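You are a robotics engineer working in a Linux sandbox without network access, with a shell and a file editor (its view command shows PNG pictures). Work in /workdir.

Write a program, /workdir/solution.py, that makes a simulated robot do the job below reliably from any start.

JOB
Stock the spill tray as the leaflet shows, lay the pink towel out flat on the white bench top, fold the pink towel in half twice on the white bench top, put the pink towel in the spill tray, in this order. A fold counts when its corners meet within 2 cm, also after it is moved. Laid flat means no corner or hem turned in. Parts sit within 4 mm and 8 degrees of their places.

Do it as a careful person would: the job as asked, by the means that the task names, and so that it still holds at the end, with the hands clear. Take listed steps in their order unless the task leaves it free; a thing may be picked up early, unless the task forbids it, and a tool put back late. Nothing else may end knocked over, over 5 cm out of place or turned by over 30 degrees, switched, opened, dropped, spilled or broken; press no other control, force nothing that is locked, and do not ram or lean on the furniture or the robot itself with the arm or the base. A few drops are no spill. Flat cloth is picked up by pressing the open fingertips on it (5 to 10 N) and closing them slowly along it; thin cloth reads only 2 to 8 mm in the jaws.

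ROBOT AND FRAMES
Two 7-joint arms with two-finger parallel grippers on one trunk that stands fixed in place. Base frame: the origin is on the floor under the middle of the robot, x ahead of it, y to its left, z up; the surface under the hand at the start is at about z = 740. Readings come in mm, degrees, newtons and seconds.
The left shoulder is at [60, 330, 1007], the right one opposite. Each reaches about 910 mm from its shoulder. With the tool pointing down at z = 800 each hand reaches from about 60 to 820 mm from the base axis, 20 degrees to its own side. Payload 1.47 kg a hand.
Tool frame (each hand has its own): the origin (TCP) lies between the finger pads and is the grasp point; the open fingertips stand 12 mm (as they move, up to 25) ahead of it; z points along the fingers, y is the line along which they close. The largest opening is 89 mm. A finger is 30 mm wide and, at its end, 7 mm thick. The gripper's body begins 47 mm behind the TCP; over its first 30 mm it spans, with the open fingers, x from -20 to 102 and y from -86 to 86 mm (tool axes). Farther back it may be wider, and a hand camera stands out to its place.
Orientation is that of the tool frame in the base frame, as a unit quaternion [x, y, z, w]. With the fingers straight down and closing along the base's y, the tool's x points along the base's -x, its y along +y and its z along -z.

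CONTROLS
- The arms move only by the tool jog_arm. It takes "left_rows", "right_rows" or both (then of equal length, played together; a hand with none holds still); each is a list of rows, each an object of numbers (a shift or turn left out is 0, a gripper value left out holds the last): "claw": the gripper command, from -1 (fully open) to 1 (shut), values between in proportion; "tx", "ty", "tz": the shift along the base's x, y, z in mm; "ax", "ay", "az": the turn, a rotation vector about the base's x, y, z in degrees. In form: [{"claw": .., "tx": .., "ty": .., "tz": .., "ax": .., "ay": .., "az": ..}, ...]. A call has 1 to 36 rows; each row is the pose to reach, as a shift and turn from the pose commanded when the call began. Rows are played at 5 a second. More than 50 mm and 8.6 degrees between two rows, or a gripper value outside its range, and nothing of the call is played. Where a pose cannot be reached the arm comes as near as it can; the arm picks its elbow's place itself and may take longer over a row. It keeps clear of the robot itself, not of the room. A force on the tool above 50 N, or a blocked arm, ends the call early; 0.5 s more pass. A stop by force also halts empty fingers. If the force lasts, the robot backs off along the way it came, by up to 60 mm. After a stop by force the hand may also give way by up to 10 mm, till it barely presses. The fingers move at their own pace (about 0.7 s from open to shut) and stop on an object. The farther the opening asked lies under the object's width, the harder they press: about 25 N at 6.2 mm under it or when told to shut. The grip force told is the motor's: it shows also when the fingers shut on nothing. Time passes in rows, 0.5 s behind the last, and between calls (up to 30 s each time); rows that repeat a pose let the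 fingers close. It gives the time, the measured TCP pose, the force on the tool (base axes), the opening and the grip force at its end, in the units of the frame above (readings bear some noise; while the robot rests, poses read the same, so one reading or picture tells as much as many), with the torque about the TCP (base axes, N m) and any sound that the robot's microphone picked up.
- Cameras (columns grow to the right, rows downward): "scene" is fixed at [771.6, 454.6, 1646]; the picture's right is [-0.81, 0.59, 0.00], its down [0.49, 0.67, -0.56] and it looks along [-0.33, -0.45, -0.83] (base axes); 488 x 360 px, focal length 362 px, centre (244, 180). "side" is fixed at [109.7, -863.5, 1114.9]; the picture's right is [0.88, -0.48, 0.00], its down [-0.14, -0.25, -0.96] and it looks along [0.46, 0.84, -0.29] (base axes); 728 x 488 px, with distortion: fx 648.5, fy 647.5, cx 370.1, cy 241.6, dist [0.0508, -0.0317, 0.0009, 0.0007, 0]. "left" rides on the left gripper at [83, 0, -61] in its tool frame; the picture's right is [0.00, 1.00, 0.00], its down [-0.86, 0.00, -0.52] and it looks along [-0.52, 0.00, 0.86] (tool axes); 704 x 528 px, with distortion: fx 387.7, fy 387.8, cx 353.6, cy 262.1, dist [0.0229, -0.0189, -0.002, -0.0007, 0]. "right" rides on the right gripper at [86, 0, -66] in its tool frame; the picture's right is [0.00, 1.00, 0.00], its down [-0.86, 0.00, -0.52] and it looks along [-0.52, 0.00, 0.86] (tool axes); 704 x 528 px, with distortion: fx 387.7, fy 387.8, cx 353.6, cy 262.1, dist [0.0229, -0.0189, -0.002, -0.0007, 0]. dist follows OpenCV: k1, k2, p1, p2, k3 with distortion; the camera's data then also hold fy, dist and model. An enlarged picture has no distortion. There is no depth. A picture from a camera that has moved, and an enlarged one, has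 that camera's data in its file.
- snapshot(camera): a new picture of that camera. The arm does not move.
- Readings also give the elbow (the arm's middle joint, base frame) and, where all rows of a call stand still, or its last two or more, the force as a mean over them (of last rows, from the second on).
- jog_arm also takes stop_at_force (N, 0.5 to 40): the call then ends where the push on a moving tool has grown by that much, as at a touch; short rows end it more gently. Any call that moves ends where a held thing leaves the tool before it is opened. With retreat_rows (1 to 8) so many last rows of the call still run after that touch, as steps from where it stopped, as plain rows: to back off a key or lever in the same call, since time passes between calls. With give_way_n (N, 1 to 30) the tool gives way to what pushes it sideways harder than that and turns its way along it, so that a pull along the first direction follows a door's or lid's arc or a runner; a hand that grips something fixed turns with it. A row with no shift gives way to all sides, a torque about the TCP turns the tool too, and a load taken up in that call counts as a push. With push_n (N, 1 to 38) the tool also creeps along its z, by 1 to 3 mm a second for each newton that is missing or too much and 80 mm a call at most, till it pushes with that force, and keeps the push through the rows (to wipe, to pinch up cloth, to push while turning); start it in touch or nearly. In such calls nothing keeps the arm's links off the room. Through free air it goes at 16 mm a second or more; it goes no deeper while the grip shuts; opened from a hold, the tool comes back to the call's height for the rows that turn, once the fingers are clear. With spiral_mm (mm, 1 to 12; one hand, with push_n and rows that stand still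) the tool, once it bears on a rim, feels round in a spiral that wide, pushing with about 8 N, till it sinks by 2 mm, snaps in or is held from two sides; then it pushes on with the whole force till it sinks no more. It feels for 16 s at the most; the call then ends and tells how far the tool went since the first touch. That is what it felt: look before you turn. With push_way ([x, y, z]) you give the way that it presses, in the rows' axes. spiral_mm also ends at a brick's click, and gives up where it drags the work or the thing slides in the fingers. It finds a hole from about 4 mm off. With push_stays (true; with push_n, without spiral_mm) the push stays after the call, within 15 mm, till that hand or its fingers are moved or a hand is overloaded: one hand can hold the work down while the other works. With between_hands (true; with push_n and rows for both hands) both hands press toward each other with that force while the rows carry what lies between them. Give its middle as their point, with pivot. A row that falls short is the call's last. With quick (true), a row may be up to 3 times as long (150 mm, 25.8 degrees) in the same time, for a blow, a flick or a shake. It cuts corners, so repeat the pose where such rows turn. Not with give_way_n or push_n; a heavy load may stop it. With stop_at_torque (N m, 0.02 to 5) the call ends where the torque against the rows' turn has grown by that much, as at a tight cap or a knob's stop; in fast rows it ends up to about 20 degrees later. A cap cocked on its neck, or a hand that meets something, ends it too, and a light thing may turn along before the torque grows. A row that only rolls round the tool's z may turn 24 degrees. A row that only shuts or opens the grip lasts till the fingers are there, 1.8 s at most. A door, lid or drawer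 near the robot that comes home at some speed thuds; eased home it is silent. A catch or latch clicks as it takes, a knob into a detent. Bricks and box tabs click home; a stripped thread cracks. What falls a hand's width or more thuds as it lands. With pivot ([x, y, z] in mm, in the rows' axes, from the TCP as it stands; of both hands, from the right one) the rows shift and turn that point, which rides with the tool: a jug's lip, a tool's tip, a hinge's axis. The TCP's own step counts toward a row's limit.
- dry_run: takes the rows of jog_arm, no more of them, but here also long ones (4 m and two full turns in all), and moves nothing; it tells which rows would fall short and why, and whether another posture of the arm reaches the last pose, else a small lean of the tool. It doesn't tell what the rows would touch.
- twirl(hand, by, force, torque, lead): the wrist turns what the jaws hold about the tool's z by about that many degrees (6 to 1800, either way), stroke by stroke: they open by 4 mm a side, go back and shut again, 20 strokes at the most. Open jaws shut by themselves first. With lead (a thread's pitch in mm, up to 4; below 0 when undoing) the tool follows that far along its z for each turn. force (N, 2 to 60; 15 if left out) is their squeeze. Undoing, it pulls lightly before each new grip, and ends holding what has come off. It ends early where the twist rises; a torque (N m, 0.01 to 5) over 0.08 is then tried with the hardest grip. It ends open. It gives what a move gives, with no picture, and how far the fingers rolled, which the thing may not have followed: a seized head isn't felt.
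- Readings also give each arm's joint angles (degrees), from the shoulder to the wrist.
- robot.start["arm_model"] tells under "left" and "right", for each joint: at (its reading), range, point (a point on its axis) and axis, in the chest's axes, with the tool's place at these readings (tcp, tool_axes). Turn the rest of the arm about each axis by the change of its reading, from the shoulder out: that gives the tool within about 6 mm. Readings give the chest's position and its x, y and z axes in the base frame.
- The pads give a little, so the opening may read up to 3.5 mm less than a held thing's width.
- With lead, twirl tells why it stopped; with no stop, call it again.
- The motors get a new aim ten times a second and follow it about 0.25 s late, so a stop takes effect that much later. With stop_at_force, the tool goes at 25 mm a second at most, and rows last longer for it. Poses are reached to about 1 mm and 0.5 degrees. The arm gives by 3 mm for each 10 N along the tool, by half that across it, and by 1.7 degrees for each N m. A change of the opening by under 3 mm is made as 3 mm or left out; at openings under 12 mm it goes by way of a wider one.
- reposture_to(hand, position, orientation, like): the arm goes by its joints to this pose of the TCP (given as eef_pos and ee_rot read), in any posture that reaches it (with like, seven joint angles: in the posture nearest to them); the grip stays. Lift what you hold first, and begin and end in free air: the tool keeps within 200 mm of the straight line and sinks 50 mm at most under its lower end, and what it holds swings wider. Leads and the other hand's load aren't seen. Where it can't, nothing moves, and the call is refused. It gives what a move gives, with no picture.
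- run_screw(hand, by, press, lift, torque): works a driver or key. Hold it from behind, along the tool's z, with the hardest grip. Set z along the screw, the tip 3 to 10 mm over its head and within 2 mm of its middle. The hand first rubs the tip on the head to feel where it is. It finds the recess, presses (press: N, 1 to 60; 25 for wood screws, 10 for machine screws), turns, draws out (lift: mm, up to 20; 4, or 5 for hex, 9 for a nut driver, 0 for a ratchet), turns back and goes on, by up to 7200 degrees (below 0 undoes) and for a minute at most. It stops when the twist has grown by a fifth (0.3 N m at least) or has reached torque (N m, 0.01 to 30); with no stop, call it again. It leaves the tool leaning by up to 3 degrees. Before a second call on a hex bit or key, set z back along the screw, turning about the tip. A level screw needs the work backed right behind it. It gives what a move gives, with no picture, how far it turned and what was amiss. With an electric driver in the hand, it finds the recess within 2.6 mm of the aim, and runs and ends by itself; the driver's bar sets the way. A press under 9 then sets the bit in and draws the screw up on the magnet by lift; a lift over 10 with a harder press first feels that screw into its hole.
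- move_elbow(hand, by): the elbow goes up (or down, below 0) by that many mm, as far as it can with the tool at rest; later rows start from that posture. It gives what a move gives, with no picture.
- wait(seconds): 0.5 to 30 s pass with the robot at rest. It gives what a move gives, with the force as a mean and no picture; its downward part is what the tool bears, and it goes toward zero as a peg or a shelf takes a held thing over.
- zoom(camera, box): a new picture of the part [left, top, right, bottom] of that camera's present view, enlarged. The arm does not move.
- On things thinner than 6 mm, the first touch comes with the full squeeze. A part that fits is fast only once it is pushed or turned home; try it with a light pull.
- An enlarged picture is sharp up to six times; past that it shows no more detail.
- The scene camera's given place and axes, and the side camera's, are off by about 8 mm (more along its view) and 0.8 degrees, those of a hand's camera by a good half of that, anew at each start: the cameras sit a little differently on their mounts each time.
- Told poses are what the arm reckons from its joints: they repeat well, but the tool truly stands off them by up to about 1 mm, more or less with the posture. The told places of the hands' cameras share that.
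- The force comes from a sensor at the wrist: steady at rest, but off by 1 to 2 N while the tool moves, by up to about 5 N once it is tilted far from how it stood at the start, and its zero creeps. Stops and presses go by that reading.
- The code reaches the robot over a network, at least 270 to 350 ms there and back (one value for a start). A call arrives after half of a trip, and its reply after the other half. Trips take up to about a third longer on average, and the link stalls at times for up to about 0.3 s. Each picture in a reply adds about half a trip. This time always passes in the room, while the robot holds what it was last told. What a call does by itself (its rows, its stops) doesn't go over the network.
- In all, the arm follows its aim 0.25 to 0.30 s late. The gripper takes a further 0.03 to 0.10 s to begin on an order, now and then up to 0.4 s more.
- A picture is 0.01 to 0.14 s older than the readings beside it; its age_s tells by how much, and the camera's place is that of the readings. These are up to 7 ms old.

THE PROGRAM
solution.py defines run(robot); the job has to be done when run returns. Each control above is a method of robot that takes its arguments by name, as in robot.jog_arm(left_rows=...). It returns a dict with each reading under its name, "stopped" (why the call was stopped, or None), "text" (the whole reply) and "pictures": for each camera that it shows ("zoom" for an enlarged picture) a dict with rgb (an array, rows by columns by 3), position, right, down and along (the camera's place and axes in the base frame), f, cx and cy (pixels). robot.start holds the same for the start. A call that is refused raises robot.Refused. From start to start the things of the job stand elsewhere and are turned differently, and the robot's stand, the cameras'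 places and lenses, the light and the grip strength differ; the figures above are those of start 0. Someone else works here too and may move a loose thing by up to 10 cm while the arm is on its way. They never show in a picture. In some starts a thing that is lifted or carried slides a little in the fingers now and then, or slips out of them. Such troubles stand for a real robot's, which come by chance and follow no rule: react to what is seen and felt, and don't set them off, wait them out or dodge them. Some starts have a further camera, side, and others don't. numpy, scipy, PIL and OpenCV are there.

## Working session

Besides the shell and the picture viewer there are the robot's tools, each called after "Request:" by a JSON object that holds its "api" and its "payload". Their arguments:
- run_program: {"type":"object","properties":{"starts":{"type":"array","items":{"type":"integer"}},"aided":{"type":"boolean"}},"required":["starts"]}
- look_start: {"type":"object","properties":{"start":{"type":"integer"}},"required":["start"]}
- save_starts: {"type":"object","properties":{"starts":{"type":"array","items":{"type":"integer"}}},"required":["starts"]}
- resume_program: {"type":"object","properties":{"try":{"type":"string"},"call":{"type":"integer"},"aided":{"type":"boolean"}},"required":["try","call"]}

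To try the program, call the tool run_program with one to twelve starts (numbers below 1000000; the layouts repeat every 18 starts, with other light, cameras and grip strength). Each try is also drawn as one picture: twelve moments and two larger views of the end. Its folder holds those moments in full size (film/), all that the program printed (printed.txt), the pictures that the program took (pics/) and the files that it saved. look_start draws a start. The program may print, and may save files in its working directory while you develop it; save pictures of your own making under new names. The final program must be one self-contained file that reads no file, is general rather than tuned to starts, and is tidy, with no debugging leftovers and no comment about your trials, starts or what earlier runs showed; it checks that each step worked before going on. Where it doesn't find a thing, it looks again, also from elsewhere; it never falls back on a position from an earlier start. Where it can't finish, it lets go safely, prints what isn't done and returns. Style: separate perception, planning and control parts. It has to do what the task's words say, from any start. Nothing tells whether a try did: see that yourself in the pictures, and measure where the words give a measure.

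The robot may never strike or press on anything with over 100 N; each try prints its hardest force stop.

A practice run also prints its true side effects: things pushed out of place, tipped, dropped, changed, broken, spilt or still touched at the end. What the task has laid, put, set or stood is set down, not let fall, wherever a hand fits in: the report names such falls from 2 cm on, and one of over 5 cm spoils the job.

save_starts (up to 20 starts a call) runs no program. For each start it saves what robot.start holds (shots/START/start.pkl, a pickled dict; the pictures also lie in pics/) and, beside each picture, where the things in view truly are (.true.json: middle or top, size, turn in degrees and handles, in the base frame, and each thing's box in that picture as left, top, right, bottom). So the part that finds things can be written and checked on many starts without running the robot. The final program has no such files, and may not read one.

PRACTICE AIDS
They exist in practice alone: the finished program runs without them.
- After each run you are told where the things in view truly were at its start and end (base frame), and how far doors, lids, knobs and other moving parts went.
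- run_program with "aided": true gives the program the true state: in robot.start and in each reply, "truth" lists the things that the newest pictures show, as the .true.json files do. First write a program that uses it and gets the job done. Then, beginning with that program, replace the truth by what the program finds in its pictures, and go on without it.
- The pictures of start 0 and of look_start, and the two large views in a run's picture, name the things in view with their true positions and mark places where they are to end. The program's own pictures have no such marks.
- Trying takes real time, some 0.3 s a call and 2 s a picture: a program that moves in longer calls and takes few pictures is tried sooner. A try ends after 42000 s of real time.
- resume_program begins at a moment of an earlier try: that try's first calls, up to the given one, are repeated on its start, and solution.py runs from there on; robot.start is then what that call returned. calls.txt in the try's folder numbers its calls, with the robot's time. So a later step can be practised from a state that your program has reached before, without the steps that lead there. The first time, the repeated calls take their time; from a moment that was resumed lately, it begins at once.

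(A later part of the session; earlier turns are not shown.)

```bash
cd /workdir && cat src/a_geometry.py src/b_things.py
```

```text
"""Stock the spill tray, spread the pink towel, fold it twice and put it in the tray.

Parts: geometry, perception, planning, control, and the job that ties them together.
Units are mm, degrees and newtons, in the robot's base frame.
"""
import itertools
from dataclasses import dataclass, field, replace

import cv2
import numpy as np
from scipy import ndimage
from scipy.optimize import least_squares, minimize
from scipy.spatial import ConvexHull
from scipy.spatial.transform import Rotation

# ======================================================================================
# Geometry
# ======================================================================================

BENCH_Z = 740.0
HANDS = ("left", "right")
SIDE = {"left": 1.0, "right": -1.0}
OTHER = {"left": "right", "right": "left"}
FINGERS_DOWN = np.diag([-1.0, 1.0, -1.0])
UP = np.array([0.0, 0.0, 1.0])


class Trouble(Exception):
    """A step could not be done."""


def heading(degrees):
    return np.array([np.cos(np.radians(degrees)), np.sin(np.radians(degrees))])


def bearing(vector):
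    return float(np.degrees(np.arctan2(vector[1], vector[0])))


def wrap(angle, period=360.0):
    return (angle + period / 2) % period - period / 2


def norm(vector):
    return float(np.linalg.norm(vector))


def unit(vector):
    return np.asarray(vector, float) / max(norm(vector), 1e-9)


def across(vector):
    return np.array([-vector[1], vector[0]])


def turn2(degrees):
    c, s = heading(degrees)
    return np.array([[c, -s], [s, c]])


def turn3(rotvec_degrees):
    return Rotation.from_rotvec(np.radians(rotvec_degrees)).as_matrix()


def at_height(xy, z):
    """Plane points, one or many, raised to the height z."""
    xy = np.asarray(xy, float)[..., :2]
    return np.concatenate([xy, np.broadcast_to(np.asarray(z, float)[..., None], xy.shape[:-1] + (1,))], -1)


def rectangle(size, centre=(0.0, 0.0)):
    return np.array([[-1, -1], [1, -1], [1, 1], [-1, 1]]) * np.asarray(size, float) / 2 + centre


def circle(diameter, centre=(0.0, 0.0), count=32):
    return heading(np.arange(count) * 360.0 / count).T * diameter / 2 + centre


def outside_by(polygon, points):
    """Signed distance of plane points from a convex, anticlockwise polygon (below 0 inside)."""
    points = np.atleast_2d(points)[:, :2]
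    edges = np.roll(polygon, -1, 0) - polygon
    offsets = points[:, None] - polygon[None]
    share = np.clip((offsets * edges).sum(-1) / np.maximum((edges ** 2).sum(-1), 1e-9), 0, 1)
    distance = np.linalg.norm(offsets - share[..., None] * edges, axis=-1).min(1)
    inside = (edges[:, 0] * offsets[..., 1] - edges[:, 1] * offsets[..., 0] >= 0).all(1)
    return np.where(inside, -distance, distance)


@dataclass(frozen=True)
class Place:
    """Where a thing stands on the bench."""
    xy: np.ndarray
    yaw: float = 0.0

    def to_base(self, local):
        local = np.asarray(local, float)
        return np.concatenate([local[..., :2] @ turn2(self.yaw).T + self.xy, local[..., 2:]], -1)

    def to_local(self, points):
        points = np.asarray(points, float)
        return np.concatenate([(points[..., :2] - self.xy) @ turn2(self.yaw), points[..., 2:]], -1)


@dataclass(frozen=True)
class Pose:
    """A hand's pose.

    yaw is the way its camera faces, counted without wrapping as the wrist winds up; lean is
    the level direction that the fingers are swung toward, its length being the angle.
    """
    pos: np.ndarray
    yaw: float
    lean: np.ndarray = field(default_factory=lambda: np.zeros(2))

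    @property
    def axes(self):
        return turn3([self.lean[1], -self.lean[0], 0.0]) @ turn3(self.yaw * UP) @ FINGERS_DOWN

    @staticmethod
    def from_axes(pos, axes, near_yaw):
        fingers = axes[:, 2]
        lean = unit(fingers[:2]) * np.degrees(np.arctan2(norm(fingers[:2]), -fingers[2]))
        yaw = bearing(-(turn3([-lean[1], lean[0], 0.0]) @ axes)[:, 0])
        return Pose(np.array(pos, float), near_yaw + wrap(yaw - near_yaw), lean)

    def shifted(self, shift):
        return replace(self, pos=self.pos + np.append(shift, [0.0] * (3 - len(shift))))

    def at_z(self, z):
        return replace(self, pos=at_height(self.pos, z))

    def toward(self, other, share):
        return Pose(self.pos + share * (other.pos - self.pos), self.yaw + share * (other.yaw - self.yaw),
                    self.lean + share * (other.lean - self.lean))

    def to_base(self, local):
        return np.asarray(local, float) @ self.axes.T + self.pos

    def to_local(self, points):
        return (np.asarray(points, float) - self.pos) @ self.axes


class View:
    """A picture with its camera model. mount is the camera's error: a turn and a shift in its own axes."""

    def __init__(self, picture, mount=None, hand_pose=None, opening=None):
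        self.rgb = np.ascontiguousarray(picture["rgb"], np.uint8)
        self.hand_pose, self.opening = hand_pose, opening
        self.told_axes = Rotation.from_matrix(
            np.array([picture["right"], picture["down"], picture["along"]], float).T).as_matrix()
        self.told_position = np.array(picture["position"], float)
        self.matrix = np.array([[picture["f"], 0, picture["cx"] - 0.5],
                                [0, picture.get("fy", picture["f"]), picture["cy"] - 0.5], [0, 0, 1.0]])
        self.distortion = np.array(picture.get("dist", np.zeros(5)), float)
        self.set_mount(np.zeros(6) if mount is None else mount)

    def set_mount(self, mount):
        self.mount = np.array(mount, float)
        self.axes = self.told_axes @ turn3(mount[:3])
        self.position = self.told_position + self.told_axes @ mount[3:]

    def project(self, points):
        """Pixels of base points; points behind or far beside the camera land far outside the picture."""
        local = (np.asarray(points, float) - self.position) @ self.axes
        depth = np.maximum(local[..., 2], 1e-3)
        x, y = np.clip(local[..., 0] / depth, -20, 20), np.clip(local[..., 1] / depth, -20, 20)
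        k1, k2, p1, p2, k3 = self.distortion
        r2 = np.minimum(x * x + y * y, 2.0)
        radial = 1 + r2 * (k1 + r2 * (k2 + r2 * k3))
        u = x * radial + 2 * p1 * x * y + p2 * (r2 + 2 * x * x)
        v = y * radial + 2 * p2 * x * y + p1 * (r2 + 2 * y * y)
        return np.stack([u, v], -1) * np.diag(self.matrix)[:2] + self.matrix[:2, 2]

    def rays(self, pixels):
        pixels = np.asarray(pixels, float)
        flat = cv2.undistortPoints(pixels.reshape(-1, 1, 2), self.matrix, self.distortion).reshape(pixels.shape)
        return at_height(flat, 1.0) @ self.axes.T

    def on_level(self, pixels, z):
        """Where the rays through these pixels meet the height z."""
        rays = self.rays(pixels)
        return self.position + rays * ((z - self.position[2]) / np.minimum(rays[..., 2:], -1e-6))

    def shows(self, pixels, margin=2.0):
        rows, columns = self.rgb.shape[:2]
        return ((pixels[..., 0] >= margin) & (pixels[..., 0] <= columns - 1 - margin)
                & (pixels[..., 1] >= margin) & (pixels[..., 1] <= rows - 1 - margin))

    def pixel_size(self, point):
        """Millimetres that one pixel covers at this point."""
        return float((np.asarray(point) - self.position) @ self.axes[:, 2]) / self.matrix[0, 0]


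def sample(image, pixels):
    """Image values between pixels, for an array of pixel places of shape (a, b, 2)."""
    return cv2.remap(image, pixels.astype(np.float32), None, cv2.INTER_LINEAR, borderMode=cv2.BORDER_CONSTANT)


# ======================================================================================
# The things of the job
# ======================================================================================

@dataclass(frozen=True)
class Tint:
    hue: float
    spread: float
    least_saturation: float


YELLOW = Tint(46, 9, 0.42)
PINK = Tint(345, 13, 0.19)


@dataclass(frozen=True)
class Item:
    """A part of the kit: a cylinder (one size) or a box (two), and its pocket along the tray's rack."""
    name: str
    tint: Tint
    size: tuple
    height: float
    pocket_x: float
    grip_height: float
    tinted_size: tuple
    tinted_from: float = 0.0

    @property
    def is_round(self):
        return len(self.size) == 1

    @property
    def radius(self):
        return self.size[0] / 2 if self.is_round else norm(self.size) / 2


def cross_section(size, centre=(0.0, 0.0)):
    return circle(size[0], centre) if len(size) == 1 else rectangle(size, centre)


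# In the order of the leaflet's steps.
KIT = (
    Item("disinfectant bottle", Tint(3, 8, 0.45), (40,), 112, -96.0, 72, (24,), 96),
    Item("absorbent shaker", Tint(136, 18, 0.22), (48,), 90, -41.0, 68, (48.6,)),
    Item("glove pack", Tint(265, 18, 0.22), (28, 46), 85, 8.5, 66, (28, 46)),
    Item("waste bag roll", Tint(23, 9, 0.42), (32,), 95, 51.0, 70, (32,)),
    Item("wipe pack", Tint(220, 14, 0.33), (36, 36), 75, 97.0, 58, (36, 36)),
)

TRAY_SIZE = (250.0, 270.0)
TRAY_TOP = BENCH_Z + 32.0
TRAY_FLOOR = BENCH_Z + 4.0
POCKET_Y = 98.5
POCKET_PLAY = 3.0
WELL_CENTRE = (0.0, -34.5)
WELL_SIZE = (240.0, 191.0)


def pocket_outline(item):
    return cross_section([side + POCKET_PLAY for side in item.size], (item.pocket_x, POCKET_Y))


LEAFLET_FOOT = (420.0, 193.0)
LEAFLET_BOARD = 300.0
LEAFLET_SLOPE = 62.0
LEAFLET_PICTURES = [(along, up) for along in (-152.0, -51.0, 50.0, 151.0) for up in (55.0, 186.0)]


def on_leaflet(spots):
    """Points of the leaflet's board, given along it and up it, in the leaflet's own frame."""
    spots = np.asarray(spots, float)
    run, rise = heading(LEAFLET_SLOPE)
    return np.stack([spots[:, 0], spots[:, 1] * run - LEAFLET_FOOT[1] / 2, BENCH_Z + spots[:, 1] * rise], -1)


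def leaflet_solid():
    board = on_leaflet(rectangle((LEAFLET_FOOT[0], LEAFLET_BOARD), (0, LEAFLET_BOARD / 2)))
    return np.vstack([board, at_height(rectangle(LEAFLET_FOOT), BENCH_Z)])


def prism(outline, low, high):
    return np.vstack([at_height(outline, low), at_height(outline, high)])


def fingertip_lead(opening):
    """How far the fingertips stand ahead of the TCP; they advance as the fingers close."""
    return float(np.interp(opening, [0, 20, 40, 60, 75, 89], [25, 24.7, 23, 19.8, 16.3, 12]))


def finger_solids(opening):
    """The pads and knuckles of both fingers, as convex solids in the tool frame."""
    half, lead = opening / 2, fingertip_lead(opening)
    parts = [((-15, 15), (half, half + 7), (lead - 62, lead)), ((-8, 8), (half + 7, half + 15), (lead - 62, lead - 7)),
             ((-17, 17), (half + 3, half + 36), (-80, lead - 43)), ((-17, 17), (0, 86), (-85, -62))]
    return [np.array(list(itertools.product(*part)), float) * [1, side, 1] for part in parts for side in (-1, 1)]
```

```bash
cd /workdir && cat src/c_percept.py src/d_percept2.py
```

```text
# ======================================================================================
# Perception: colours and edges
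# ======================================================================================

def colours(view):
    """The picture without its colour cast, as smoothed RGB and HSV arrays."""
    if not hasattr(view, "balanced"):
        rgb = view.rgb.astype(np.float32)
        some = rgb[::4, ::4].reshape(-1, 3)
        top = some.max(1)
        greys = some[(top - some.min(1) < 0.16 * top) & (top > 110) & (top < 250)]
        if len(greys) > 200:
            rgb /= np.median(greys / greys.mean(1, keepdims=True), 0)
        view.balanced = cv2.GaussianBlur(rgb, (0, 0), 0.8)
        view.hsv = cv2.cvtColor(view.balanced / 255, cv2.COLOR_RGB2HSV)
    return view.balanced, view.hsv


def tint_mask(view, tint):
    hue, saturation, value = cv2.split(colours(view)[1])
    return (np.abs(wrap(hue - tint.hue)) < tint.spread) & (saturation > tint.least_saturation) & (value > 0.14)


def tint_strength(view, tint):
    """How much of this hue each pixel holds; 0 for all greys."""
    weights = np.cos(np.radians(tint.hue - np.array([0.0, 120.0, 240.0]))) * 2 / 3
    return colours(view)[0] @ weights.astype(np.float32)


def brightness(view):
    return colours(view)[0] @ np.array([0.45, 0.45, 0.1], np.float32)


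def hull_of(points):
    return cv2.convexHull(np.asarray(points, np.float32))[:, 0].astype(float)


def area_of(outline):
    return float(cv2.contourArea(np.asarray(outline, np.float32)))


def silhouette(view, solid):
    return hull_of(view.project(solid))


def covered_by(view, solids, grow=0):
    """The pixels that these convex solids cover."""
    mask = np.zeros(view.rgb.shape[:2], np.uint8)
    for solid in solids:
        if ((solid - view.position) @ view.axes[:, 2]).min() > 0:
            cv2.fillConvexPoly(mask, np.round(silhouette(view, solid)).astype(np.int32), 1)
    return cv2.dilate(mask, np.ones((2 * grow + 1,) * 2)) > 0


def finger_mask(view):
    """The pixels that a hand's own fingers cover."""
    if not hasattr(view, "fingers"):
        solids = [] if view.hand_pose is None else map(view.hand_pose.to_base, finger_solids(view.opening))
        view.fingers = covered_by(view, solids, 5)
    return view.fingers


def along_outline(outline, spacing):
    """Evenly spaced points on a closed outline, with the way that it runs at each."""
    points, ways = [], []
    for first, second in zip(outline, np.roll(outline, -1, 0)):
        count = max(int(norm(second - first) / spacing), 1)
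        points.append(first + np.outer((np.arange(count) + 0.5) / count, second - first))
        ways.append(np.tile(unit(second - first), (count, 1)))
    return np.concatenate(points), np.concatenate(ways)


def find_edges(image, pixels, normals, reach, least_step):
    """How far along each normal the nearest strong edge lies, and whether there is one.

    In an image of one channel an edge is a fall; in a colour image it is any change.
    """
    steps = np.arange(-reach - 1.0, reach + 1.01, 0.5)
    profile = sample(image, pixels[:, None] + steps[None, :, None] * normals[:, None])
    fall = profile[:, :-4] - profile[:, 4:]
    if fall.ndim == 3:
        fall = np.linalg.norm(fall, axis=2)
    best = np.argmax(fall * (1 - 0.3 * (steps[2:-2] / reach) ** 2), 1)
    inner = np.clip(best, 1, fall.shape[1] - 2)
    before, peak, after = (fall[np.arange(len(fall)), inner + k] for k in (-1, 0, 1))
    fine = np.clip((before - after) / np.minimum(2 * (before - 2 * peak + after), -1e-6), -1, 1)
    return steps[2:-2][inner] + 0.5 * fine, (best == inner) & (peak > least_step)


def clear_pixels(view, pixels, margin, hidden=False):
    rows, columns = view.rgb.shape[:2]
    at = np.clip(np.round(pixels).astype(int), 0, [columns - 1, rows - 1])
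    return view.shows(pixels, margin) & ~(finger_mask(view) | hidden)[at[:, 1], at[:, 0]]


class LevelMap:
    """A grid of square cells on a level plane, for seeing pictures from straight above."""

    def __init__(self, low, high, cell):
        self.low, self.cell = np.array(low, float), cell
        xs, ys = (np.arange(low[k], high[k], cell) for k in (0, 1))
        self.points = np.stack(np.meshgrid(xs, ys), -1)

    def to_xy(self, cells):
        return self.low + np.asarray(cells, float) * self.cell

    def to_cells(self, xy):
        return (np.asarray(xy, float)[..., :2] - self.low) / self.cell

    def resample(self, view, image, z):
        return sample(image.astype(np.float32), view.project(at_height(self.points, z)))

    def visible(self, view, z):
        return self.resample(view, ~finger_mask(view), z) > 0.99

    def fill(self, outline):
        mask = np.zeros(self.points.shape[:2], np.uint8)
        cv2.fillPoly(mask, [np.round(self.to_cells(outline) * 16).astype(np.int32)], 1, shift=4)
        return mask > 0


# ======================================================================================
# Perception: the tray, and the cameras' mounts
# ======================================================================================

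def tray_templates(yaw, cell):
    """What the tray looks like from above: where it is yellow, and where its rack is light or dark."""
    grid = LevelMap((-208, -208), (208 + cell, 208 + cell), cell)
    place = Place(np.zeros(2), yaw)
    body = grid.fill(place.to_base(rectangle(TRAY_SIZE)))
    around = grid.fill(place.to_base(rectangle(np.add(TRAY_SIZE, 60)))) & ~body
    rack = grid.fill(place.to_base(rectangle((TRAY_SIZE[0], 70), (0, POCKET_Y))))
    pockets = np.any([grid.fill(place.to_base(pocket_outline(item))) for item in KIT], 0)
    yellow = body / body.sum() - 0.7 * around / around.sum()
    shade = (rack & ~pockets) / (rack & ~pockets).sum() - pockets / pockets.sum()
    return yellow.astype(np.float32), shade.astype(np.float32)


def spot_tray(view, near=None):
    """The tray's rough place in one picture, or None."""
    cell = 4.0
    grid = (LevelMap((0, -950), (1150, 600), cell) if near is None
            else LevelMap(near.xy - 350, near.xy + 350, cell))
    mask = tint_mask(view, YELLOW)
    if mask.sum() < 500:
        return None
    light = np.clip(brightness(view) / np.percentile(brightness(view)[mask], 75), 0, 1) * mask
    seen = grid.visible(view, TRAY_TOP)
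    yellow = np.where(seen, grid.resample(view, mask, TRAY_TOP), 0.4).astype(np.float32)
    shade = np.where(seen, grid.resample(view, light, TRAY_TOP), 0.6).astype(np.float32)
    best = (-np.inf, None)
    for yaw in np.arange(0, 360, 4.0) if near is None else near.yaw + np.arange(-48, 49, 3.0):
        scores = sum(cv2.matchTemplate(image, template, cv2.TM_CCORR)
                     for image, template in zip((yellow, shade), tray_templates(yaw, cell)))
        _, score, _, at = cv2.minMaxLoc(scores)
        if score > best[0]:
            best = (score, Place(grid.to_xy(at) + 208, wrap(yaw)))
    return best[1] if best[0] > 0.6 else None


def tray_edges(view, tray, reach, hiding):
    """The tray's edges near their expected places: points of its model, their pixels and their normals."""
    eye = tray.to_local(view.position)
    rim, rim_ways = along_outline(rectangle(TRAY_SIZE), 6.0)
    outward = -across(rim_ways.T).T
    facing = ((eye[:2] - rim) * outward).sum(1) > 0
    groups = [(at_height(rim, np.where(facing, BENCH_Z, TRAY_TOP)), rim_ways, outward,
               tint_strength(view, YELLOW), 12.0)]
    points, ways = map(np.concatenate, zip(*(along_outline(pocket_outline(item), 4.0) for item in KIT)))
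    groups.append((at_height(points, TRAY_TOP), ways, across(ways.T).T, brightness(view), 10.0))
    hidden = covered_by(view, hiding, int(reach) + 2)
    found = []
    for points, ways, sides, image, least_step in groups:
        pixels, ahead, aside = (view.project(tray.to_base(points + at_height(shift, 0.0)))
                                for shift in (0 * ways, ways, sides))
        normals = across((ahead - pixels).T).T
        normals *= (np.sign(((aside - pixels) * normals).sum(1)) / np.linalg.norm(normals, axis=1))[:, None]
        offsets, good = find_edges(image, pixels, normals, reach, least_step)
        good &= clear_pixels(view, pixels, reach + 2, hidden)
        found.append(np.hstack([points, pixels + offsets[:, None] * normals, normals])[good])
    found = np.concatenate(found)
    return found[:, :3], found[:, 3:5], found[:, 5:]


def fit_tray(views, tray, free_place=True, free_mount=False, hiding=()):
    """Fit the tray's place, the camera's mount, or both, to the edges in one camera's pictures.

    Returns the place, the mount and how many edge points agree with them in the poorest picture.
    """
    mount = views[0].mount
    free = np.array([free_place] * 3 + [free_mount] * 6)
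    values = np.concatenate([tray.xy, [tray.yaw], mount])
    doubt = np.array([np.inf] * 3 + [0.6] * 3 + [5.0] * 3)

    def misses(chosen, edges):
        values[free] = chosen
        result = []
        for view, (points, pixels, normals) in zip(views, edges):
            view.set_mount(values[3:])
            result.append(((view.project(Place(values[:2], values[2]).to_base(points)) - pixels) * normals).sum(1))
        return result

    for reach_mm in (14.0, 9.0, 5.0, 2.5, 2.0):
        place = Place(values[:2].copy(), values[2])
        edges = [tray_edges(view, place, max(reach_mm / view.pixel_size(at_height(place.xy, TRAY_TOP)), 2.0), hiding)
                 for view in views]
        if sum(len(points) for points, _, _ in edges) < 30:
            return tray, mount, 0
        fit = least_squares(lambda chosen: np.concatenate(misses(chosen, edges) + [chosen / doubt[free]]),
                            values[free], loss="cauchy", f_scale=reach_mm / 4)
        left_over = misses(fit.x, edges)
    return Place(values[:2].copy(), values[2]), values[3:].copy(), min((np.abs(m) < 1.2).sum() for m in left_over)


# ======================================================================================
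# Perception: the leaflet, the bench's edge and the items
# ======================================================================================

def tray_solid(tray, grow=0.0):
    return tray.to_base(prism(rectangle(np.add(TRAY_SIZE, 2 * grow)), BENCH_Z, TRAY_TOP))


def spot_leaflet(views, tray):
    """The leaflet's place, from the pattern of its eight yellow pictures, or None."""
    centres = np.array(LEAFLET_PICTURES)
    inked = (centres[:, None] + [[0, 0], [-22, -3], [22, 3], [4, 14], [-4, -14]]).reshape(-1, 2)
    blank = (centres[:, None] + [[-50.5, 0], [50.5, 0], [-50.5, 25], [50.5, -25], [0, 72], [0, -44]]).reshape(-1, 2)
    spots = on_leaflet(np.vstack([inked, blank]))
    weights = np.append(np.full(len(inked), 1 / len(inked)), np.full(len(blank), -1 / len(blank)))
    images = [cv2.blur((tint_mask(view, Tint(46, 10, 0.25)) & ~covered_by(view, [tray_solid(tray, 25)]))
                       .astype(np.float32), (3, 3)) for view in views]

    def best_of(xs, ys, yaws):
        places = np.stack(np.meshgrid(xs, ys), -1).reshape(-1, 2)
        best = (-np.inf, None)
        for yaw in yaws:
            points = Place(np.zeros(2), yaw).to_base(spots) + at_height(places, 0.0)[:, None]
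            scores = sum(sample(image, view.project(points)) @ weights for view, image in zip(views, images))
            if scores.max() > best[0]:
                best = (scores.max(), Place(places[scores.argmax()], yaw))
        return best

    _, rough = best_of(np.arange(560, 1050, 16.0), np.arange(-650, 450, 16.0), np.arange(-130, -49, 8.0))
    near = np.arange(-24, 25, 4.0)
    score, place = best_of(rough.xy[0] + near, rough.xy[1] + near, rough.yaw + np.arange(-8, 9, 2.0))
    return place if score > 0.5 else None


def spot_front_edge(views, tray):
    """The x of the bench's front edge: the first long straight edge met on the way toward the robot, or None."""
    grid = LevelMap((120, -500), (460, 420), 2.0)
    steps = []
    for view in views:
        rgb, hsv = colours(view)
        usable = ~cv2.dilate((hsv[..., 1] * hsv[..., 2] > 0.15).astype(np.uint8), np.ones((7, 7))).astype(bool)
        usable &= ~finger_mask(view) & ~covered_by(view, [tray_solid(tray, 25)])
        seen = grid.resample(view, usable, BENCH_Z) > 0.99
        flat = grid.resample(view, rgb, BENCH_Z)
        step = np.abs(flat[:, 4:] - flat[:, :-4]).max(-1)
        steps.append(np.where(seen[:, 4:] & seen[:, :-4], step, np.nan))
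    steps = np.concatenate(steps)
    counts = np.isfinite(steps).sum(0)
    strength = np.array([np.nanpercentile(column, 35) if count > 100 else 0.0
                         for column, count in zip(steps.T, counts)])
    peaks = np.flatnonzero((strength > 9) & (strength == ndimage.maximum_filter1d(strength, 9)))
    return float(grid.to_xy([peaks[-1] + 2, 0])[0]) if len(peaks) else None


def item_solid(item, tinted=False):
    """The corners of an item, or of its coloured part, in its own frame: z runs up from its foot."""
    if tinted:
        return prism(cross_section(item.tinted_size), item.tinted_from, item.height)
    return prism(cross_section(item.size), 0.0, item.height)


def standing(solid, place, foot=BENCH_Z):
    return place.to_base(solid + foot * UP)


def overlap(first, second):
    """Shared area over joint area of two convex outlines."""
    shared = cv2.intersectConvexConvex(first.astype(np.float32), second.astype(np.float32))[0]
    return max(shared, 0.0) / max(area_of(first) + area_of(second) - shared, 1e-6)


def middle_of(outline):
    moments = cv2.moments(np.asarray(outline, np.float32))
    return np.array([moments["m10"], moments["m01"]]) / max(moments["m00"], 1e-6)


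def blobs(view, item):
    """Convex outlines of the patches of an item's colour; patches that a label parts are also given joined."""
    mask = tint_mask(view, item.tint).astype(np.uint8)
    outlines = [hull_of(contour[:, 0]) for contour in cv2.findContours(mask, cv2.RETR_EXTERNAL,
                                                                      cv2.CHAIN_APPROX_SIMPLE)[0]]
    outlines = sorted((o for o in outlines if area_of(o) > 12), key=area_of, reverse=True)[:10]
    joined = [hull_of(np.vstack(pair)) for pair in itertools.combinations(outlines, 2)
              if area_of(hull_of(np.vstack(pair))) < 3.5 * sum(map(area_of, pair))]
    return outlines + joined


def spot_standing(view, item, foot=BENCH_Z):
    """Places where the item may stand upright, best first, each with how well its outline matches."""
    solid = item_solid(item, tinted=True)
    found = []
    for blob in blobs(view, item):
        level = foot + solid[:, 2].mean()
        target = view.on_level(middle_of(blob), level)[:2]
        if norm(target) > 1300:
            continue
        tries = []
        for yaw in [0.0] if item.is_round else np.arange(0.0, 180.0, 10.0):
            place = Place(target, yaw)
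            drawn = view.on_level(middle_of(silhouette(view, standing(solid, place, foot))), level)[:2]
            place = Place(2 * target - drawn, yaw)
            tries.append((overlap(silhouette(view, standing(solid, place, foot)), blob), place))
        found.append(max(tries, key=lambda entry: entry[0]))
    return sorted(found, key=lambda entry: -entry[0])


def fit_outline(view, image, solid_at, guess, doubt):
    """Fit the numbers that place a convex solid to the edges in an image of the view.

    Returns them, and the share of the solid's outline that was seen where it should be.
    """
    guess = values = np.array(guess, float)
    steps = 0.1 * np.eye(len(guess))

    def misses(numbers):
        return np.append(outside_by(silhouette(view, solid_at(numbers)), edge), (numbers - guess) / doubt)

    def slopes(numbers):
        return np.array([(misses(numbers + step) - misses(numbers - step)) / 0.2 for step in steps]).T

    for reach in (9.0, 6.0, 4.0, 2.5):
        pixels, ways = along_outline(silhouette(view, solid_at(values)), 2.0)
        normals = -across(ways.T).T
        offsets, good = find_edges(image, pixels, normals, reach, 3.0)
        good &= clear_pixels(view, pixels, reach + 2)
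        if good.sum() < 12:
            return guess, 0.0
        edge = (pixels + offsets[:, None] * normals)[good]
        values = least_squares(misses, values, slopes, loss="cauchy", f_scale=reach / 4, max_nfev=15).x
    return values, float((np.abs(misses(values)[:len(edge)]) < 1.5).sum() / len(pixels))


def fit_top(view, item, place, foot=BENCH_Z):
    """An upright item's exact place, from the edge of its top face; and the share of that edge seen."""
    def face(numbers):
        outline = cross_section(np.add(item.tinted_size, numbers[3]))
        return Place(numbers[:2], numbers[2]).to_base(at_height(outline, foot + item.height))

    image = np.dstack([tint_strength(view, item.tint), 0.4 * brightness(view)])
    values, share = fit_outline(view, image, face, [*place.xy, place.yaw, 0.0],
                                np.array([50.0, 50.0, 0.01 if item.is_round else 50.0, 1.0]))
    return Place(values[:2], values[2]), share if abs(values[3]) < 3.0 else 0.0


def spot_towel_outline(view):
    """The convex outline of the towel on the bench, if the picture shows all of it; else None."""
    contours = cv2.findContours(towel_mask(view).astype(np.uint8), cv2.RETR_EXTERNAL, cv2.CHAIN_APPROX_NONE)[0]
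    if not contours:
        return None
    pixels = max(contours, key=cv2.contourArea)[:, 0].astype(float)
    outline = hull_of(view.on_level(pixels, BENCH_Z + 10)[:, :2])
    return outline if clear_pixels(view, pixels, 2).mean() > 0.97 and area_of(outline) > 100 ** 2 else None


def towel_mask(view):
    mask = tint_mask(view, PINK).astype(np.uint8)
    return cv2.morphologyEx(cv2.morphologyEx(mask, cv2.MORPH_OPEN, np.ones((2, 2))), cv2.MORPH_CLOSE,
                            np.ones((3, 3))) > 0
```

```bash
cd /workdir && cat src/h_plan.py src/m_control.py
```

```text
# ======================================================================================
# Planning: what is where, reach and clearance
# ======================================================================================

SHOULDER = {hand: np.array([60.0, 330.0 * SIDE[hand], 1007.0]) for hand in HANDS}
ARM_SPAN = (150.0, 634.0)
WRIST_BEHIND_TCP, WRIST_OFFSET = 247.0, 76.0
CAMERA_IN_TOOL = np.array([85.0, 0.0, -63.0])
HIGH_Z = 1100.0


@dataclass
class World:
    """What is known of the things on the bench."""
    tray: Place = None
    leaflet: Place = None
    front_x: float = None
    towel: np.ndarray = None
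    loose: dict = field(default_factory=dict)
    stocked: list = field(default_factory=list)

    def pocket(self, item):
        return Place(self.tray.to_base([item.pocket_x, POCKET_Y]), self.tray.yaw)

    def stocked_solids(self):
        return [standing(item_solid(item), self.pocket(item), TRAY_FLOOR) for item in self.stocked]

    def solids(self, but=(), towel=True, tray=True):
        found = [standing(item_solid(item), place) for item, place in self.loose.items() if item not in but]
        found += self.stocked_solids() + [self.leaflet.to_base(leaflet_solid())]
        if tray:
            found.append(tray_solid(self.tray))
        if towel and self.towel is not None:
            found.append(prism(self.towel, BENCH_Z, BENCH_Z + 55))
        return found

    def could_stand_at(self, xy):
        return (xy[0] > self.front_x and min(norm(xy - SHOULDER[hand][:2]) for hand in HANDS) < 880
                and outside_by(rectangle(LEAFLET_FOOT), self.leaflet.to_local(xy))[0] > -15)


class Obstacles:
    def __init__(self, solids):
        self.faces = [np.unique(ConvexHull(solid).equations.round(4), axis=0) for solid in solids]

    def gap(self, points):
        """The least distance from these points to any obstacle, or a little less."""
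        points = np.reshape(points, (-1, 3))
        return min((float((points @ f[:, :3].T + f[:, 3]).max(1).min()) for f in self.faces), default=np.inf)


def block(xs, ys, zs, spacing=15.0):
    axes = [np.linspace(low, high, int(np.ceil(abs(high - low) / spacing)) + 1) for low, high in (xs, ys, zs)]
    return np.stack(np.meshgrid(*axes), -1).reshape(-1, 3)


def hand_points(opening):
    """Points that fill a hand, in its tool frame."""
    half = opening / 2
    parts = [block((-20, 20), (-half - 42, half + 42), (-77, -47)), block((60, 104), (-24, 24), (-85, -47)),
             block((-65, 65), (-65, 65), (-300, -90), 33.0)]
    for side in (-1, 1):
        parts.append(block((-15, 15), (side * half, side * (half + 11)), (-20, fingertip_lead(opening))))
        parts.append(block((-15, 15), (side * half, side * (half + 26)), (-47, -25)))
    return np.vstack(parts)


def in_reach(hand, pose):
    fingers = pose.axes[:, 2]
    to_shoulder = SHOULDER[hand] - (pose.pos - WRIST_BEHIND_TCP * fingers)
    along = to_shoulder @ fingers
    span = np.hypot(along, norm(to_shoulder - along * fingers) - WRIST_OFFSET)
    return ARM_SPAN[0] < span < ARM_SPAN[1]


def middle_yaw(hand, xy):
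    """The yaw at which the wrist has the most play."""
    return bearing(np.asarray(xy)[:2] - SHOULDER[hand][:2]) + SIDE[hand] * 172.0


def wound(hand, xy, yaw):
    """This yaw as the wrist would count it at that place."""
    return middle_yaw(hand, xy) + wrap(yaw - middle_yaw(hand, xy))


def can_take(hand, pose):
    return in_reach(hand, pose) and abs(pose.yaw - middle_yaw(hand, pose.pos)) < 152.0


def route(hand, start, goal, obstacles, load=None, opening=89.0, margin=18.0):
    """Waypoints from one pose to another: up, across at the lowest clear height, and down."""
    points = hand_points(opening) if load is None else np.vstack([hand_points(opening), load])
    shares = np.linspace(0, 1, int(max(norm(goal.pos - start.pos) / 15, abs(goal.yaw - start.yaw) / 8)) + 2)
    for z in np.arange(min(start.pos[2], goal.pos[2]), HIGH_Z + 60, 10.0):
        first, last = (pose.at_z(max(z, pose.pos[2])) for pose in (start, goal))
        if obstacles.gap([first.toward(last, share).to_base(points) for share in shares]) > margin:
            break
    return [drawn_in(hand, first), drawn_in(hand, last), goal]


def drawn_in(hand, pose):
    """The pose, moved level toward the shoulder until the arm reaches it."""
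    way = unit((SHOULDER[hand] - pose.pos)[:2])
    for shift in np.arange(0.0, 400.0, 5.0):
        if in_reach(hand, pose.shifted(shift * way)):
            return pose.shifted(shift * way)
    return pose


def viewing(hand, point, height, yaw, aside=0.0, slant=17.0):
    """A pose whose camera is that high over the point and has it in the clear part of its picture."""
    forward = heading(yaw)
    eye = np.asarray(point)[:2] - height * np.tan(np.radians(slant)) * forward + aside * across(forward)
    pos = at_height(eye + CAMERA_IN_TOOL[0] * forward, point[2] + height + CAMERA_IN_TOOL[2])
    return drawn_in(hand, Pose(pos, wound(hand, pos, yaw)))


def aiming(hand, pos, point, twist=0.0, slant=17.0):
    """A pose at pos that leans toward a far point, to have it in the clear part of its picture."""
    way = np.asarray(point) - pos
    lean = max(np.degrees(np.arctan2(norm(way[:2]) + 60.0, 60.0 - way[2])) - slant, 0.0)
    return drawn_in(hand, Pose(np.array(pos, float), wound(hand, pos, bearing(way) + twist), lean * unit(way[:2])))


# ======================================================================================
# Planning: moving the items
# ======================================================================================

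LOOK_BACK = 115.0


@dataclass(frozen=True)
class Grasp:
    hand: str
    pose: Pose
    width: float
    cost: float

    @property
    def opening(self):
        return min(self.width + 34.0, 89.0)

    def backed_off(self, distance):
        return self.pose.shifted(-distance * self.pose.axes[:, 2])


def grasps(world, hand, item, place, leans, for_pocket=False):
    """Ways for a hand to take an upright item, best first."""
    hard = Obstacles(world.solids(but=[item], towel=False))
    soft = Obstacles(world.solids(but=[item]))
    if item.is_round:
        sides = [(yaw, item.size[0]) for yaw in np.arange(0.0, 360.0, 15.0)]
    else:
        sides = [(place.yaw + 90 * k, item.size[(k + 1) % 2]) for k in range(4)]
        sides = [side for side in sides if not for_pocket or side[1] == item.size[1]]
    found = []
    for (yaw, width), lean in itertools.product(sides, leans):
        pose = Pose(at_height(place.xy, BENCH_Z + item.grip_height + abs(lean) / 6), wound(hand, place.xy, yaw),
                    lean * heading(yaw))
        grasp = Grasp(hand, pose, width, 0.0)
        if not all(can_take(hand, p) for p in (pose, pose.shifted(60 * UP), grasp.backed_off(LOOK_BACK))):
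            continue
        swept = np.array([grasp.backed_off(d).to_base(hand_points(grasp.opening)) for d in (0, 30, 70, LOOK_BACK)])
        gap = hard.gap(swept)
        if gap > 4:
            cost = (abs(lean) + 2 * max(25 - gap, 0) + max(10 - soft.gap(swept), 0) + 10 * (lean < 0)
                    + abs(pose.yaw - middle_yaw(hand, place.xy)) / 40)
            found.append(replace(grasp, cost=cost))
    return sorted(found, key=lambda grasp: grasp.cost)


def pocket_pose(world, item):
    """The right hand's pose with the item seated: fingers across the rack, camera where it has most room."""
    pocket = world.pocket(item)
    obstacles = Obstacles(world.solids(but=[item], towel=False, tray=False))
    options = []
    for turn in (180.0, 0.0):
        pose = Pose(at_height(pocket.xy, TRAY_FLOOR + item.grip_height), wound("right", pocket.xy, pocket.yaw + turn))
        if can_take("right", pose):
            options.append((obstacles.gap(pose.to_base(hand_points(item.size[-1] + 16))), pose))
    if not options:
        raise Trouble(f"the pocket of the {item.name} is out of reach")
    return max(options, key=lambda option: min(option[0], 7.0))[1]


def relay_poses(world, item, grasp):
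    """Poses at which the held item stands free on the bench within the right hand's reach, best first."""
    others = [hull_of(solid[:, :2]) for solid in world.solids(but=[item])]
    spots = LevelMap((world.front_x + 70, -420), (720, 330), 20.0).points.reshape(-1, 2)
    room = np.min([outside_by(outline, spots) for outline in others], 0) - item.radius
    way = np.linalg.norm(spots - grasp.pose.pos[:2], axis=1)
    obstacles = Obstacles(world.solids(but=[item], towel=False))
    points = hand_points(grasp.opening)
    for index in np.argsort(way / 12 - np.minimum(room, 75)):
        xy = spots[index]
        if room[index] < 15 or not in_reach("right", Pose(at_height(xy + 12 * unit(xy), 940.0), 0.0)):
            continue
        for turn in (0, -30, 30, -60, 60, -90, 90):
            pose = Pose(at_height(xy, grasp.pose.pos[2]), grasp.pose.yaw + turn, turn2(turn) @ grasp.pose.lean)
            if (can_take(grasp.hand, pose) and in_reach(grasp.hand, pose.shifted(100 * UP))
                    and obstacles.gap([pose.shifted(z * UP).to_base(points) for z in (0, 50, 100)]) > 12):
                yield pose
                break


# ======================================================================================
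# Control
# ======================================================================================

FULL_OPENING = 89.0
ROWS_PER_SECOND = 5.0
ROWS_PER_CALL = 36
TURN_PER_ROW = 8.2
TURN_PER_CALL = 170.0
FELL_SHORT = "the arm fell short"


def claw_for(opening):
    return float(np.clip(1 - 2 * opening / FULL_OPENING, -1, 1))


class Rig:
    """The robot's arms, grippers and cameras, in terms of poses and views."""

    def __init__(self, robot):
        self.robot = robot
        self.reading = robot.start
        self.mounts = {camera: np.zeros(6) for camera in (*HANDS, "scene", *robot.start["pictures"])}

    def call(self, control, **arguments):
        reply = getattr(self.robot, control)(**arguments)
        if "left_eef_pos" in reply:
            self.reading = reply
        return reply

    def pose(self, hand):
        pos = np.array(self.reading[f"{hand}_eef_pos"], float)
        axes = Rotation.from_quat(self.reading[f"{hand}_ee_rot"]).as_matrix()
        forearm = bearing(pos - self.reading[f"{hand}_elbow"])
        wound = forearm + SIDE[hand] * (self.reading[f"{hand}_joint angles"][6] + 180.0)
        return Pose.from_axes(pos, axes, wound)

    def opening(self, hand):
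        return self.reading[f"{hand}_opening"]

    def force(self, hand):
        return np.array(self.reading.get(f"{hand}_mean force", self.reading[f"{hand}_ft_force"]), float)

    def look(self, camera, box=None):
        if box is None:
            picture = self.call("snapshot", camera=camera)["pictures"][camera]
        else:
            picture = self.call("zoom", camera=camera, box=[int(v) for v in box])["pictures"]["zoom"]
        if camera in HANDS:
            return View(picture, self.mounts[camera], self.pose(camera), self.opening(camera))
        return View(picture)

    @staticmethod
    def row(start, pose, opening=None):
        turn = np.degrees(Rotation.from_matrix(pose.axes @ start.axes.T).as_rotvec())
        row = dict(zip(("tx", "ty", "tz", "ax", "ay", "az"), map(float, np.append(pose.pos - start.pos, turn))))
        if opening is not None:
            row["claw"] = claw_for(opening)
        return row

    def follow(self, paths, speed=220.0, openings=None, **options):
        """Take one or both hands through their waypoints, in step. Returns why it stopped early, or None."""
        openings = openings or {}
        last = {hand: self.pose(hand) for hand in paths}
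        steps = []
        for waypoints in zip(*paths.values()):
            goal = dict(zip(paths, waypoints))
            count = int(np.ceil(max(max(norm(goal[h].pos - last[h].pos) * ROWS_PER_SECOND / speed,
                                        turn_between(last[h], goal[h]) / TURN_PER_ROW, 1.0) for h in paths)))
            steps += [{h: last[h].toward(goal[h], (k + 1) / count) for h in paths} for k in range(count)]
            last = goal
        while steps:
            start = {hand: self.pose(hand) for hand in paths}
            count = 1
            while count < min(len(steps), ROWS_PER_CALL) and all(
                    turn_between(start[h], steps[count][h]) < TURN_PER_CALL for h in paths):
                count += 1
            rows = {f"{h}_rows": [self.row(start[h], step[h], openings.get(h)) for step in steps[:count]]
                    for h in paths}
            stopped = self.call("jog_arm", **rows, **options)["stopped"]
            if stopped:
                return stopped
            if not all(self.is_at(hand, steps[count - 1][hand], 12.0) for hand in paths):
                return FELL_SHORT
            steps = steps[count:]
        return None

    def move(self, hand, *waypoints, opening=None, **options):
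        return self.follow({hand: waypoints}, openings={hand: opening}, **options)

    def settle(self, hand, pose, tolerance=0.4):
        """Go the last little way to a pose."""
        for _ in range(2):
            if norm(self.pose(hand).pos - pose.pos) > tolerance:
                self.move(hand, pose, pose)

    def is_at(self, hand, pose, tolerance=6.0):
        now = self.pose(hand)
        return norm(now.pos - pose.pos) < tolerance and turn_between(now, pose) < 4

    def grip(self, openings):
        self.call("jog_arm", **{f"{hand}_rows": [{"claw": claw_for(opening)}] * 2 for hand, opening in openings.items()})

    def reposture(self, hand, pose):
        """Go by the joints, into the posture with the elbow up and the forearm untwisted."""
        outward = bearing(pose.pos - SHOULDER[hand])
        like = [-SIDE[hand] * outward, -15.0, 0.0, 110.0, 0.0, 85.0, SIDE[hand] * (pose.yaw - outward) - 180.0]
        try:
            self.call("reposture_to", hand=hand, position=[float(v) for v in pose.pos], like=[float(v) for v in like],
                      orientation=[float(v) for v in Rotation.from_matrix(pose.axes).as_quat()])
        except self.robot.Refused:
            self.move(hand, pose)


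def turn_between(first, second):
    return float(np.hypot(second.yaw - first.yaw, norm(second.lean - first.lean)))
```

```bash
cd /workdir && cat src/p_bench.py src/q_stock.py
```

```text
# ======================================================================================
# The job: getting about and looking round
# ======================================================================================

def parking(hand):
    return Pose(np.array([340.0, 480.0 * SIDE[hand], HIGH_Z]), 200.0 * SIDE[hand])


class Worker:
    """Joins the rig and what is known of the bench."""

    def __init__(self, robot):
        self.rig = Rig(robot)
        self.world = World()

    def go(self, hand, goal, load=None, opening=None, but=(), **options):
        """Take a hand to a pose, clear of all that is known. Returns why it stopped early, or None."""
        if SIDE[hand] * goal.pos[1] < 200 + SIDE[hand] * self.rig.pose(OTHER[hand]).pos[1] + 150:
            self.park(OTHER[hand])
        waypoints = route(hand, self.rig.pose(hand), goal, Obstacles(self.world.solids(but)), load,
                          max(opening or 0.0, self.rig.opening(hand)))
        stopped = self.rig.move(hand, *waypoints, opening=opening, **options)
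        if not stopped and load is None and not self.rig.is_at(hand, goal):
            self.rise(hand)
            self.rig.reposture(hand, drawn_in(hand, goal.at_z(HIGH_Z)))
            stopped = self.rig.move(hand, waypoints[-2], goal)
        return stopped

    def rise(self, hand):
        pose = self.rig.pose(hand)
        if pose.pos[2] < HIGH_Z - 10:
            self.rig.move(hand, drawn_in(hand, pose.at_z(min(pose.pos[2] + 100, HIGH_Z))),
                          drawn_in(hand, pose.at_z(HIGH_Z)))

    def park(self, hand):
        if not self.rig.is_at(hand, parking(hand)):
            self.rise(hand)
            self.rig.reposture(hand, parking(hand))

    def look_from_above(self, hand, pose):
        self.rise(hand)
        self.rig.move(hand, pose, opening=FULL_OPENING)
        return self.rig.look(hand)

    def find_tray(self):
        """The tray's rough place, from the fixed cameras or else from above."""
        for camera in self.rig.mounts:
            tray = None if camera in HANDS else spot_tray(self.rig.look(camera))
            if tray is not None:
                return tray
        for y in (-300.0, 0.0, -560.0):
            tray = spot_tray(self.look_from_above("right", viewing("right", [480.0, y, BENCH_Z], 450, -180.0)))
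            if tray is not None:
                return tray
        raise Trouble("the tray was not found")

    def calibrate_right(self):
        """See the tray from all round with the right hand, which gives its place and the camera's mount."""
        for _ in range(3):
            tray = self.find_tray()
            middle = at_height(tray.xy, TRAY_TOP)
            views = [self.look_from_above("right", viewing("right", middle, height,
                                                           middle_yaw("right", middle) + turn, aside, slant))
                     for turn, height, aside, slant in ((-125, 420, 110, 20), (-45, 350, -90, 18),
                                                        (45, 430, -120, 24), (125, 350, 90, 18))]
            places = [place for place in (spot_tray(view, tray) for view in views) if place is not None]
            if len(places) < 3:
                continue
            rough = Place(np.median([p.xy for p in places], 0),
                          tray.yaw + np.median([wrap(p.yaw - tray.yaw) for p in places]))
            tray, mount, agreeing = fit_tray(views, rough, free_mount=True)
            if agreeing > 120:
                self.world.tray, self.rig.mounts["right"] = tray, mount
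                return views
        raise Trouble("the tray could not be measured")

    def calibrate_left(self):
        """The left camera's mount, from the tray's known place."""
        middle = at_height(self.world.tray.xy, TRAY_TOP)
        views = [self.look_from_above("left", aiming("left", middle + shift, middle, twist, slant))
                 for shift, twist, slant in (([-30, 260, 330], 22, 20), ([-90, 170, 290], -22, 20))]
        rough = spot_tray(views[-1], self.world.tray)
        if rough is not None and norm(rough.xy - self.world.tray.xy) < 22:
            _, mount, agreeing = fit_tray(views, self.world.tray, free_place=False, free_mount=True)
            if agreeing > 100:
                self.rig.mounts["left"] = mount
                return views
        return None

    def survey(self):
        """Calibrate the hand cameras and find everything on the bench."""
        for hand in HANDS:
            self.park(hand)
        for _ in range(3):
            views = self.calibrate_right()
            self.park("right")
            more = self.calibrate_left()
            if more:
                break
            self.park("left")
        else:
            raise Trouble("the left camera could not be calibrated")
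        views += more + self.sweep("left") + [self.rig.look("scene")]
        self.world.leaflet = spot_leaflet(views, self.world.tray)
        self.world.front_x = spot_front_edge(views[:-1], self.world.tray)
        if self.world.leaflet is None or self.world.front_x is None:
            raise Trouble("the leaflet or the bench's edge was not found")
        self.note_things(views)

    def sweep(self, hand):
        """Pictures of a hand's half of the bench."""
        views = []
        for y in (170.0, 460.0):
            pos = np.array([540.0, SIDE[hand] * y, 1130.0])
            views.append(self.look_from_above(hand, drawn_in(hand, Pose(pos, SIDE[hand] * 270.0))))
        return views

    def note_things(self, views):
        """Take the towel and each loose item to be where most of these pictures agree that it is."""
        world = self.world
        outlines = [outline for outline in map(spot_towel_outline, views) if outline is not None]
        if outlines:
            world.towel = outlines[0]
        for item in KIT:
            if item in world.stocked:
                continue
            votes = [(score ** 3 * (1.0 if view.hand_pose else 0.5), index, place) for index, view in enumerate(views)
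                     for score, place in spot_standing(view, item)[:3] if score > 0.55 and world.could_stand_at(place.xy)]
            support = [weight + sum({i: w for w, i, p in reversed(votes) if norm(p.xy - place.xy) < 40}.values())
                       for weight, _, place in votes]
            if votes:
                world.loose[item] = votes[int(np.argmax(support))][2]


# ======================================================================================
# The job: stocking the tray
# ======================================================================================

class Stocker:
    def __init__(self, worker):
        self.worker, self.rig, self.world = worker, worker.rig, worker.world

    def stock(self, item):
        for _ in range(8):
            if item not in self.world.loose:
                self.search(item)
            grasp = self.choose_grasp(item, "right", (0,), True)
            if grasp is not None:
                grasp = self.take(item, grasp, (0,), True)
                if grasp is not None and self.seat(item, grasp):
                    return
                continue
            leans = (0, 10, -10, 18, -18, 26, -26, 34, 42)
            options = [g for g in (self.choose_grasp(item, hand, leans) for hand in HANDS) if g is not None]
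            if not options:
                raise Trouble(f"no hand can take the {item.name}")
            grasp = self.take(item, min(options, key=lambda g: g.cost), leans)
            if grasp is not None:
                self.relay(item, grasp)
        raise Trouble(f"the {item.name} is not in its pocket")

    def choose_grasp(self, item, hand, leans, for_pocket=False):
        return next(iter(grasps(self.world, hand, item, self.world.loose[item], leans, for_pocket)), None)

    def search(self, item):
        for hand in HANDS:
            self.worker.park(OTHER[hand])
            self.worker.note_things(self.worker.sweep(hand) + [self.rig.look("scene")])
            if item in self.world.loose:
                return
        raise Trouble(f"the {item.name} was not found")

    def measure(self, hand, item):
        """Look at an item from where the hand is and note its place; forget it if it is not seen."""
        view = self.rig.look(hand)
        for score, rough in spot_standing(view, item)[:3]:
            if score > 0.6 and self.world.could_stand_at(rough.xy):
                place, share = fit_top(view, item, rough)
                if share > 0.5:
                    self.world.loose[item] = place
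                    return place
        del self.world.loose[item]
        return None

    def take(self, item, grasp, leans, for_pocket=False):
        """Look, close in and grip. Returns the grasp as made, or None if the item was not where expected."""
        hand, expected = grasp.hand, self.world.loose[item]
        self.worker.go(hand, grasp.backed_off(LOOK_BACK), opening=FULL_OPENING)
        place = self.measure(hand, item)
        if place is None or norm(place.xy - expected.xy) > 20:
            return None
        options = grasps(self.world, hand, item, place, leans, for_pocket)
        options = [option for option in options if turn_between(option.pose, grasp.pose) < 25]
        if not options:
            return None
        grasp = min(options, key=lambda option: turn_between(option.pose, grasp.pose))
        over = item.height - item.grip_height + 36.0
        self.rig.move(hand, grasp.backed_off(LOOK_BACK), grasp.backed_off(over))
        again = self.measure(hand, item)
        if again is None or norm(again.xy - place.xy) > 6:
            self.rig.move(hand, grasp.backed_off(LOOK_BACK))
            return None
        stopped = self.rig.move(hand, grasp.pose, opening=grasp.opening, stop_at_force=7)
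        if not stopped:
            self.rig.settle(hand, grasp.pose)
            self.rig.grip({hand: grasp.width + 6})
            self.rig.grip({hand: grasp.width - 7})
            if abs(self.rig.opening(hand) - grasp.width + 1) < 3.5:
                return replace(grasp, pose=self.rig.pose(hand))
        self.rig.grip({hand: grasp.opening})
        self.rig.move(hand, grasp.backed_off(LOOK_BACK))
        return None

    def held_solid(self, item, grasp):
        return grasp.pose.to_local(standing(item_solid(item), self.world.loose[item]))

    def relay(self, item, grasp):
        """Stand the held item where the right hand can take it from straight above."""
        hand, before = grasp.hand, self.world.loose[item]
        goal = next(relay_poses(self.world, item, grasp), grasp.pose)
        stopped = self.worker.go(hand, goal.shifted(22 * UP), self.held_solid(item, grasp), but=[item])
        print("relay", stopped, self.rig.opening(hand))
        self.rig.move(hand, goal.shifted(-6 * UP), stop_at_force=3, speed=20)
        self.rig.grip({hand: grasp.opening})
        self.world.loose[item] = Place(goal.pos[:2], before.yaw + goal.yaw - grasp.pose.yaw)
        self.rig.move(hand, replace(grasp, pose=goal).backed_off(LOOK_BACK))

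    def remeasure_tray(self, hiding):
        view = self.rig.look("right")
        tray, _, agreeing = fit_tray([view], self.world.tray, hiding=hiding)
        print("tray", agreeing)
        if agreeing > 50:
            self.world.tray = tray

    def seat(self, item, grasp):
        load = self.held_solid(item, grasp)
        goal = pocket_pose(self.world, item)
        stopped = self.worker.go("right", goal.at_z(TRAY_FLOOR + 135 + item.grip_height), load, but=[item])
        print("carry", stopped, self.rig.opening("right"))
        self.remeasure_tray(self.world.stocked_solids() + [self.rig.pose("right").to_base(load)])
        goal = pocket_pose(self.world, item)
        self.rig.move("right", goal.at_z(self.rig.pose("right").pos[2]), goal.shifted(50 * UP))
        self.rig.settle("right", goal.shifted(50 * UP))
        self.remeasure_tray(self.world.stocked_solids() + [self.rig.pose("right").to_base(load)])
        stopped = self.rig.move("right", goal.shifted(-5 * UP), stop_at_force=5, speed=25)
        print("insert", bool(stopped), self.rig.pose("right").pos - goal.pos, self.rig.force("right"))
        if self.rig.pose("right").pos[2] - goal.pos[2] > 12:
            reply = self.rig.call("jog_arm", right_rows=[{}] * 5, push_n=8, spiral_mm=5)
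            print(reply["text"])
        self.rig.grip({"right": grasp.width + 16})
        del self.world.loose[item]
        self.world.stocked.append(item)
        self.rig.move("right", goal.at_z(940.0))
        self.rig.look("right")
        return True
```

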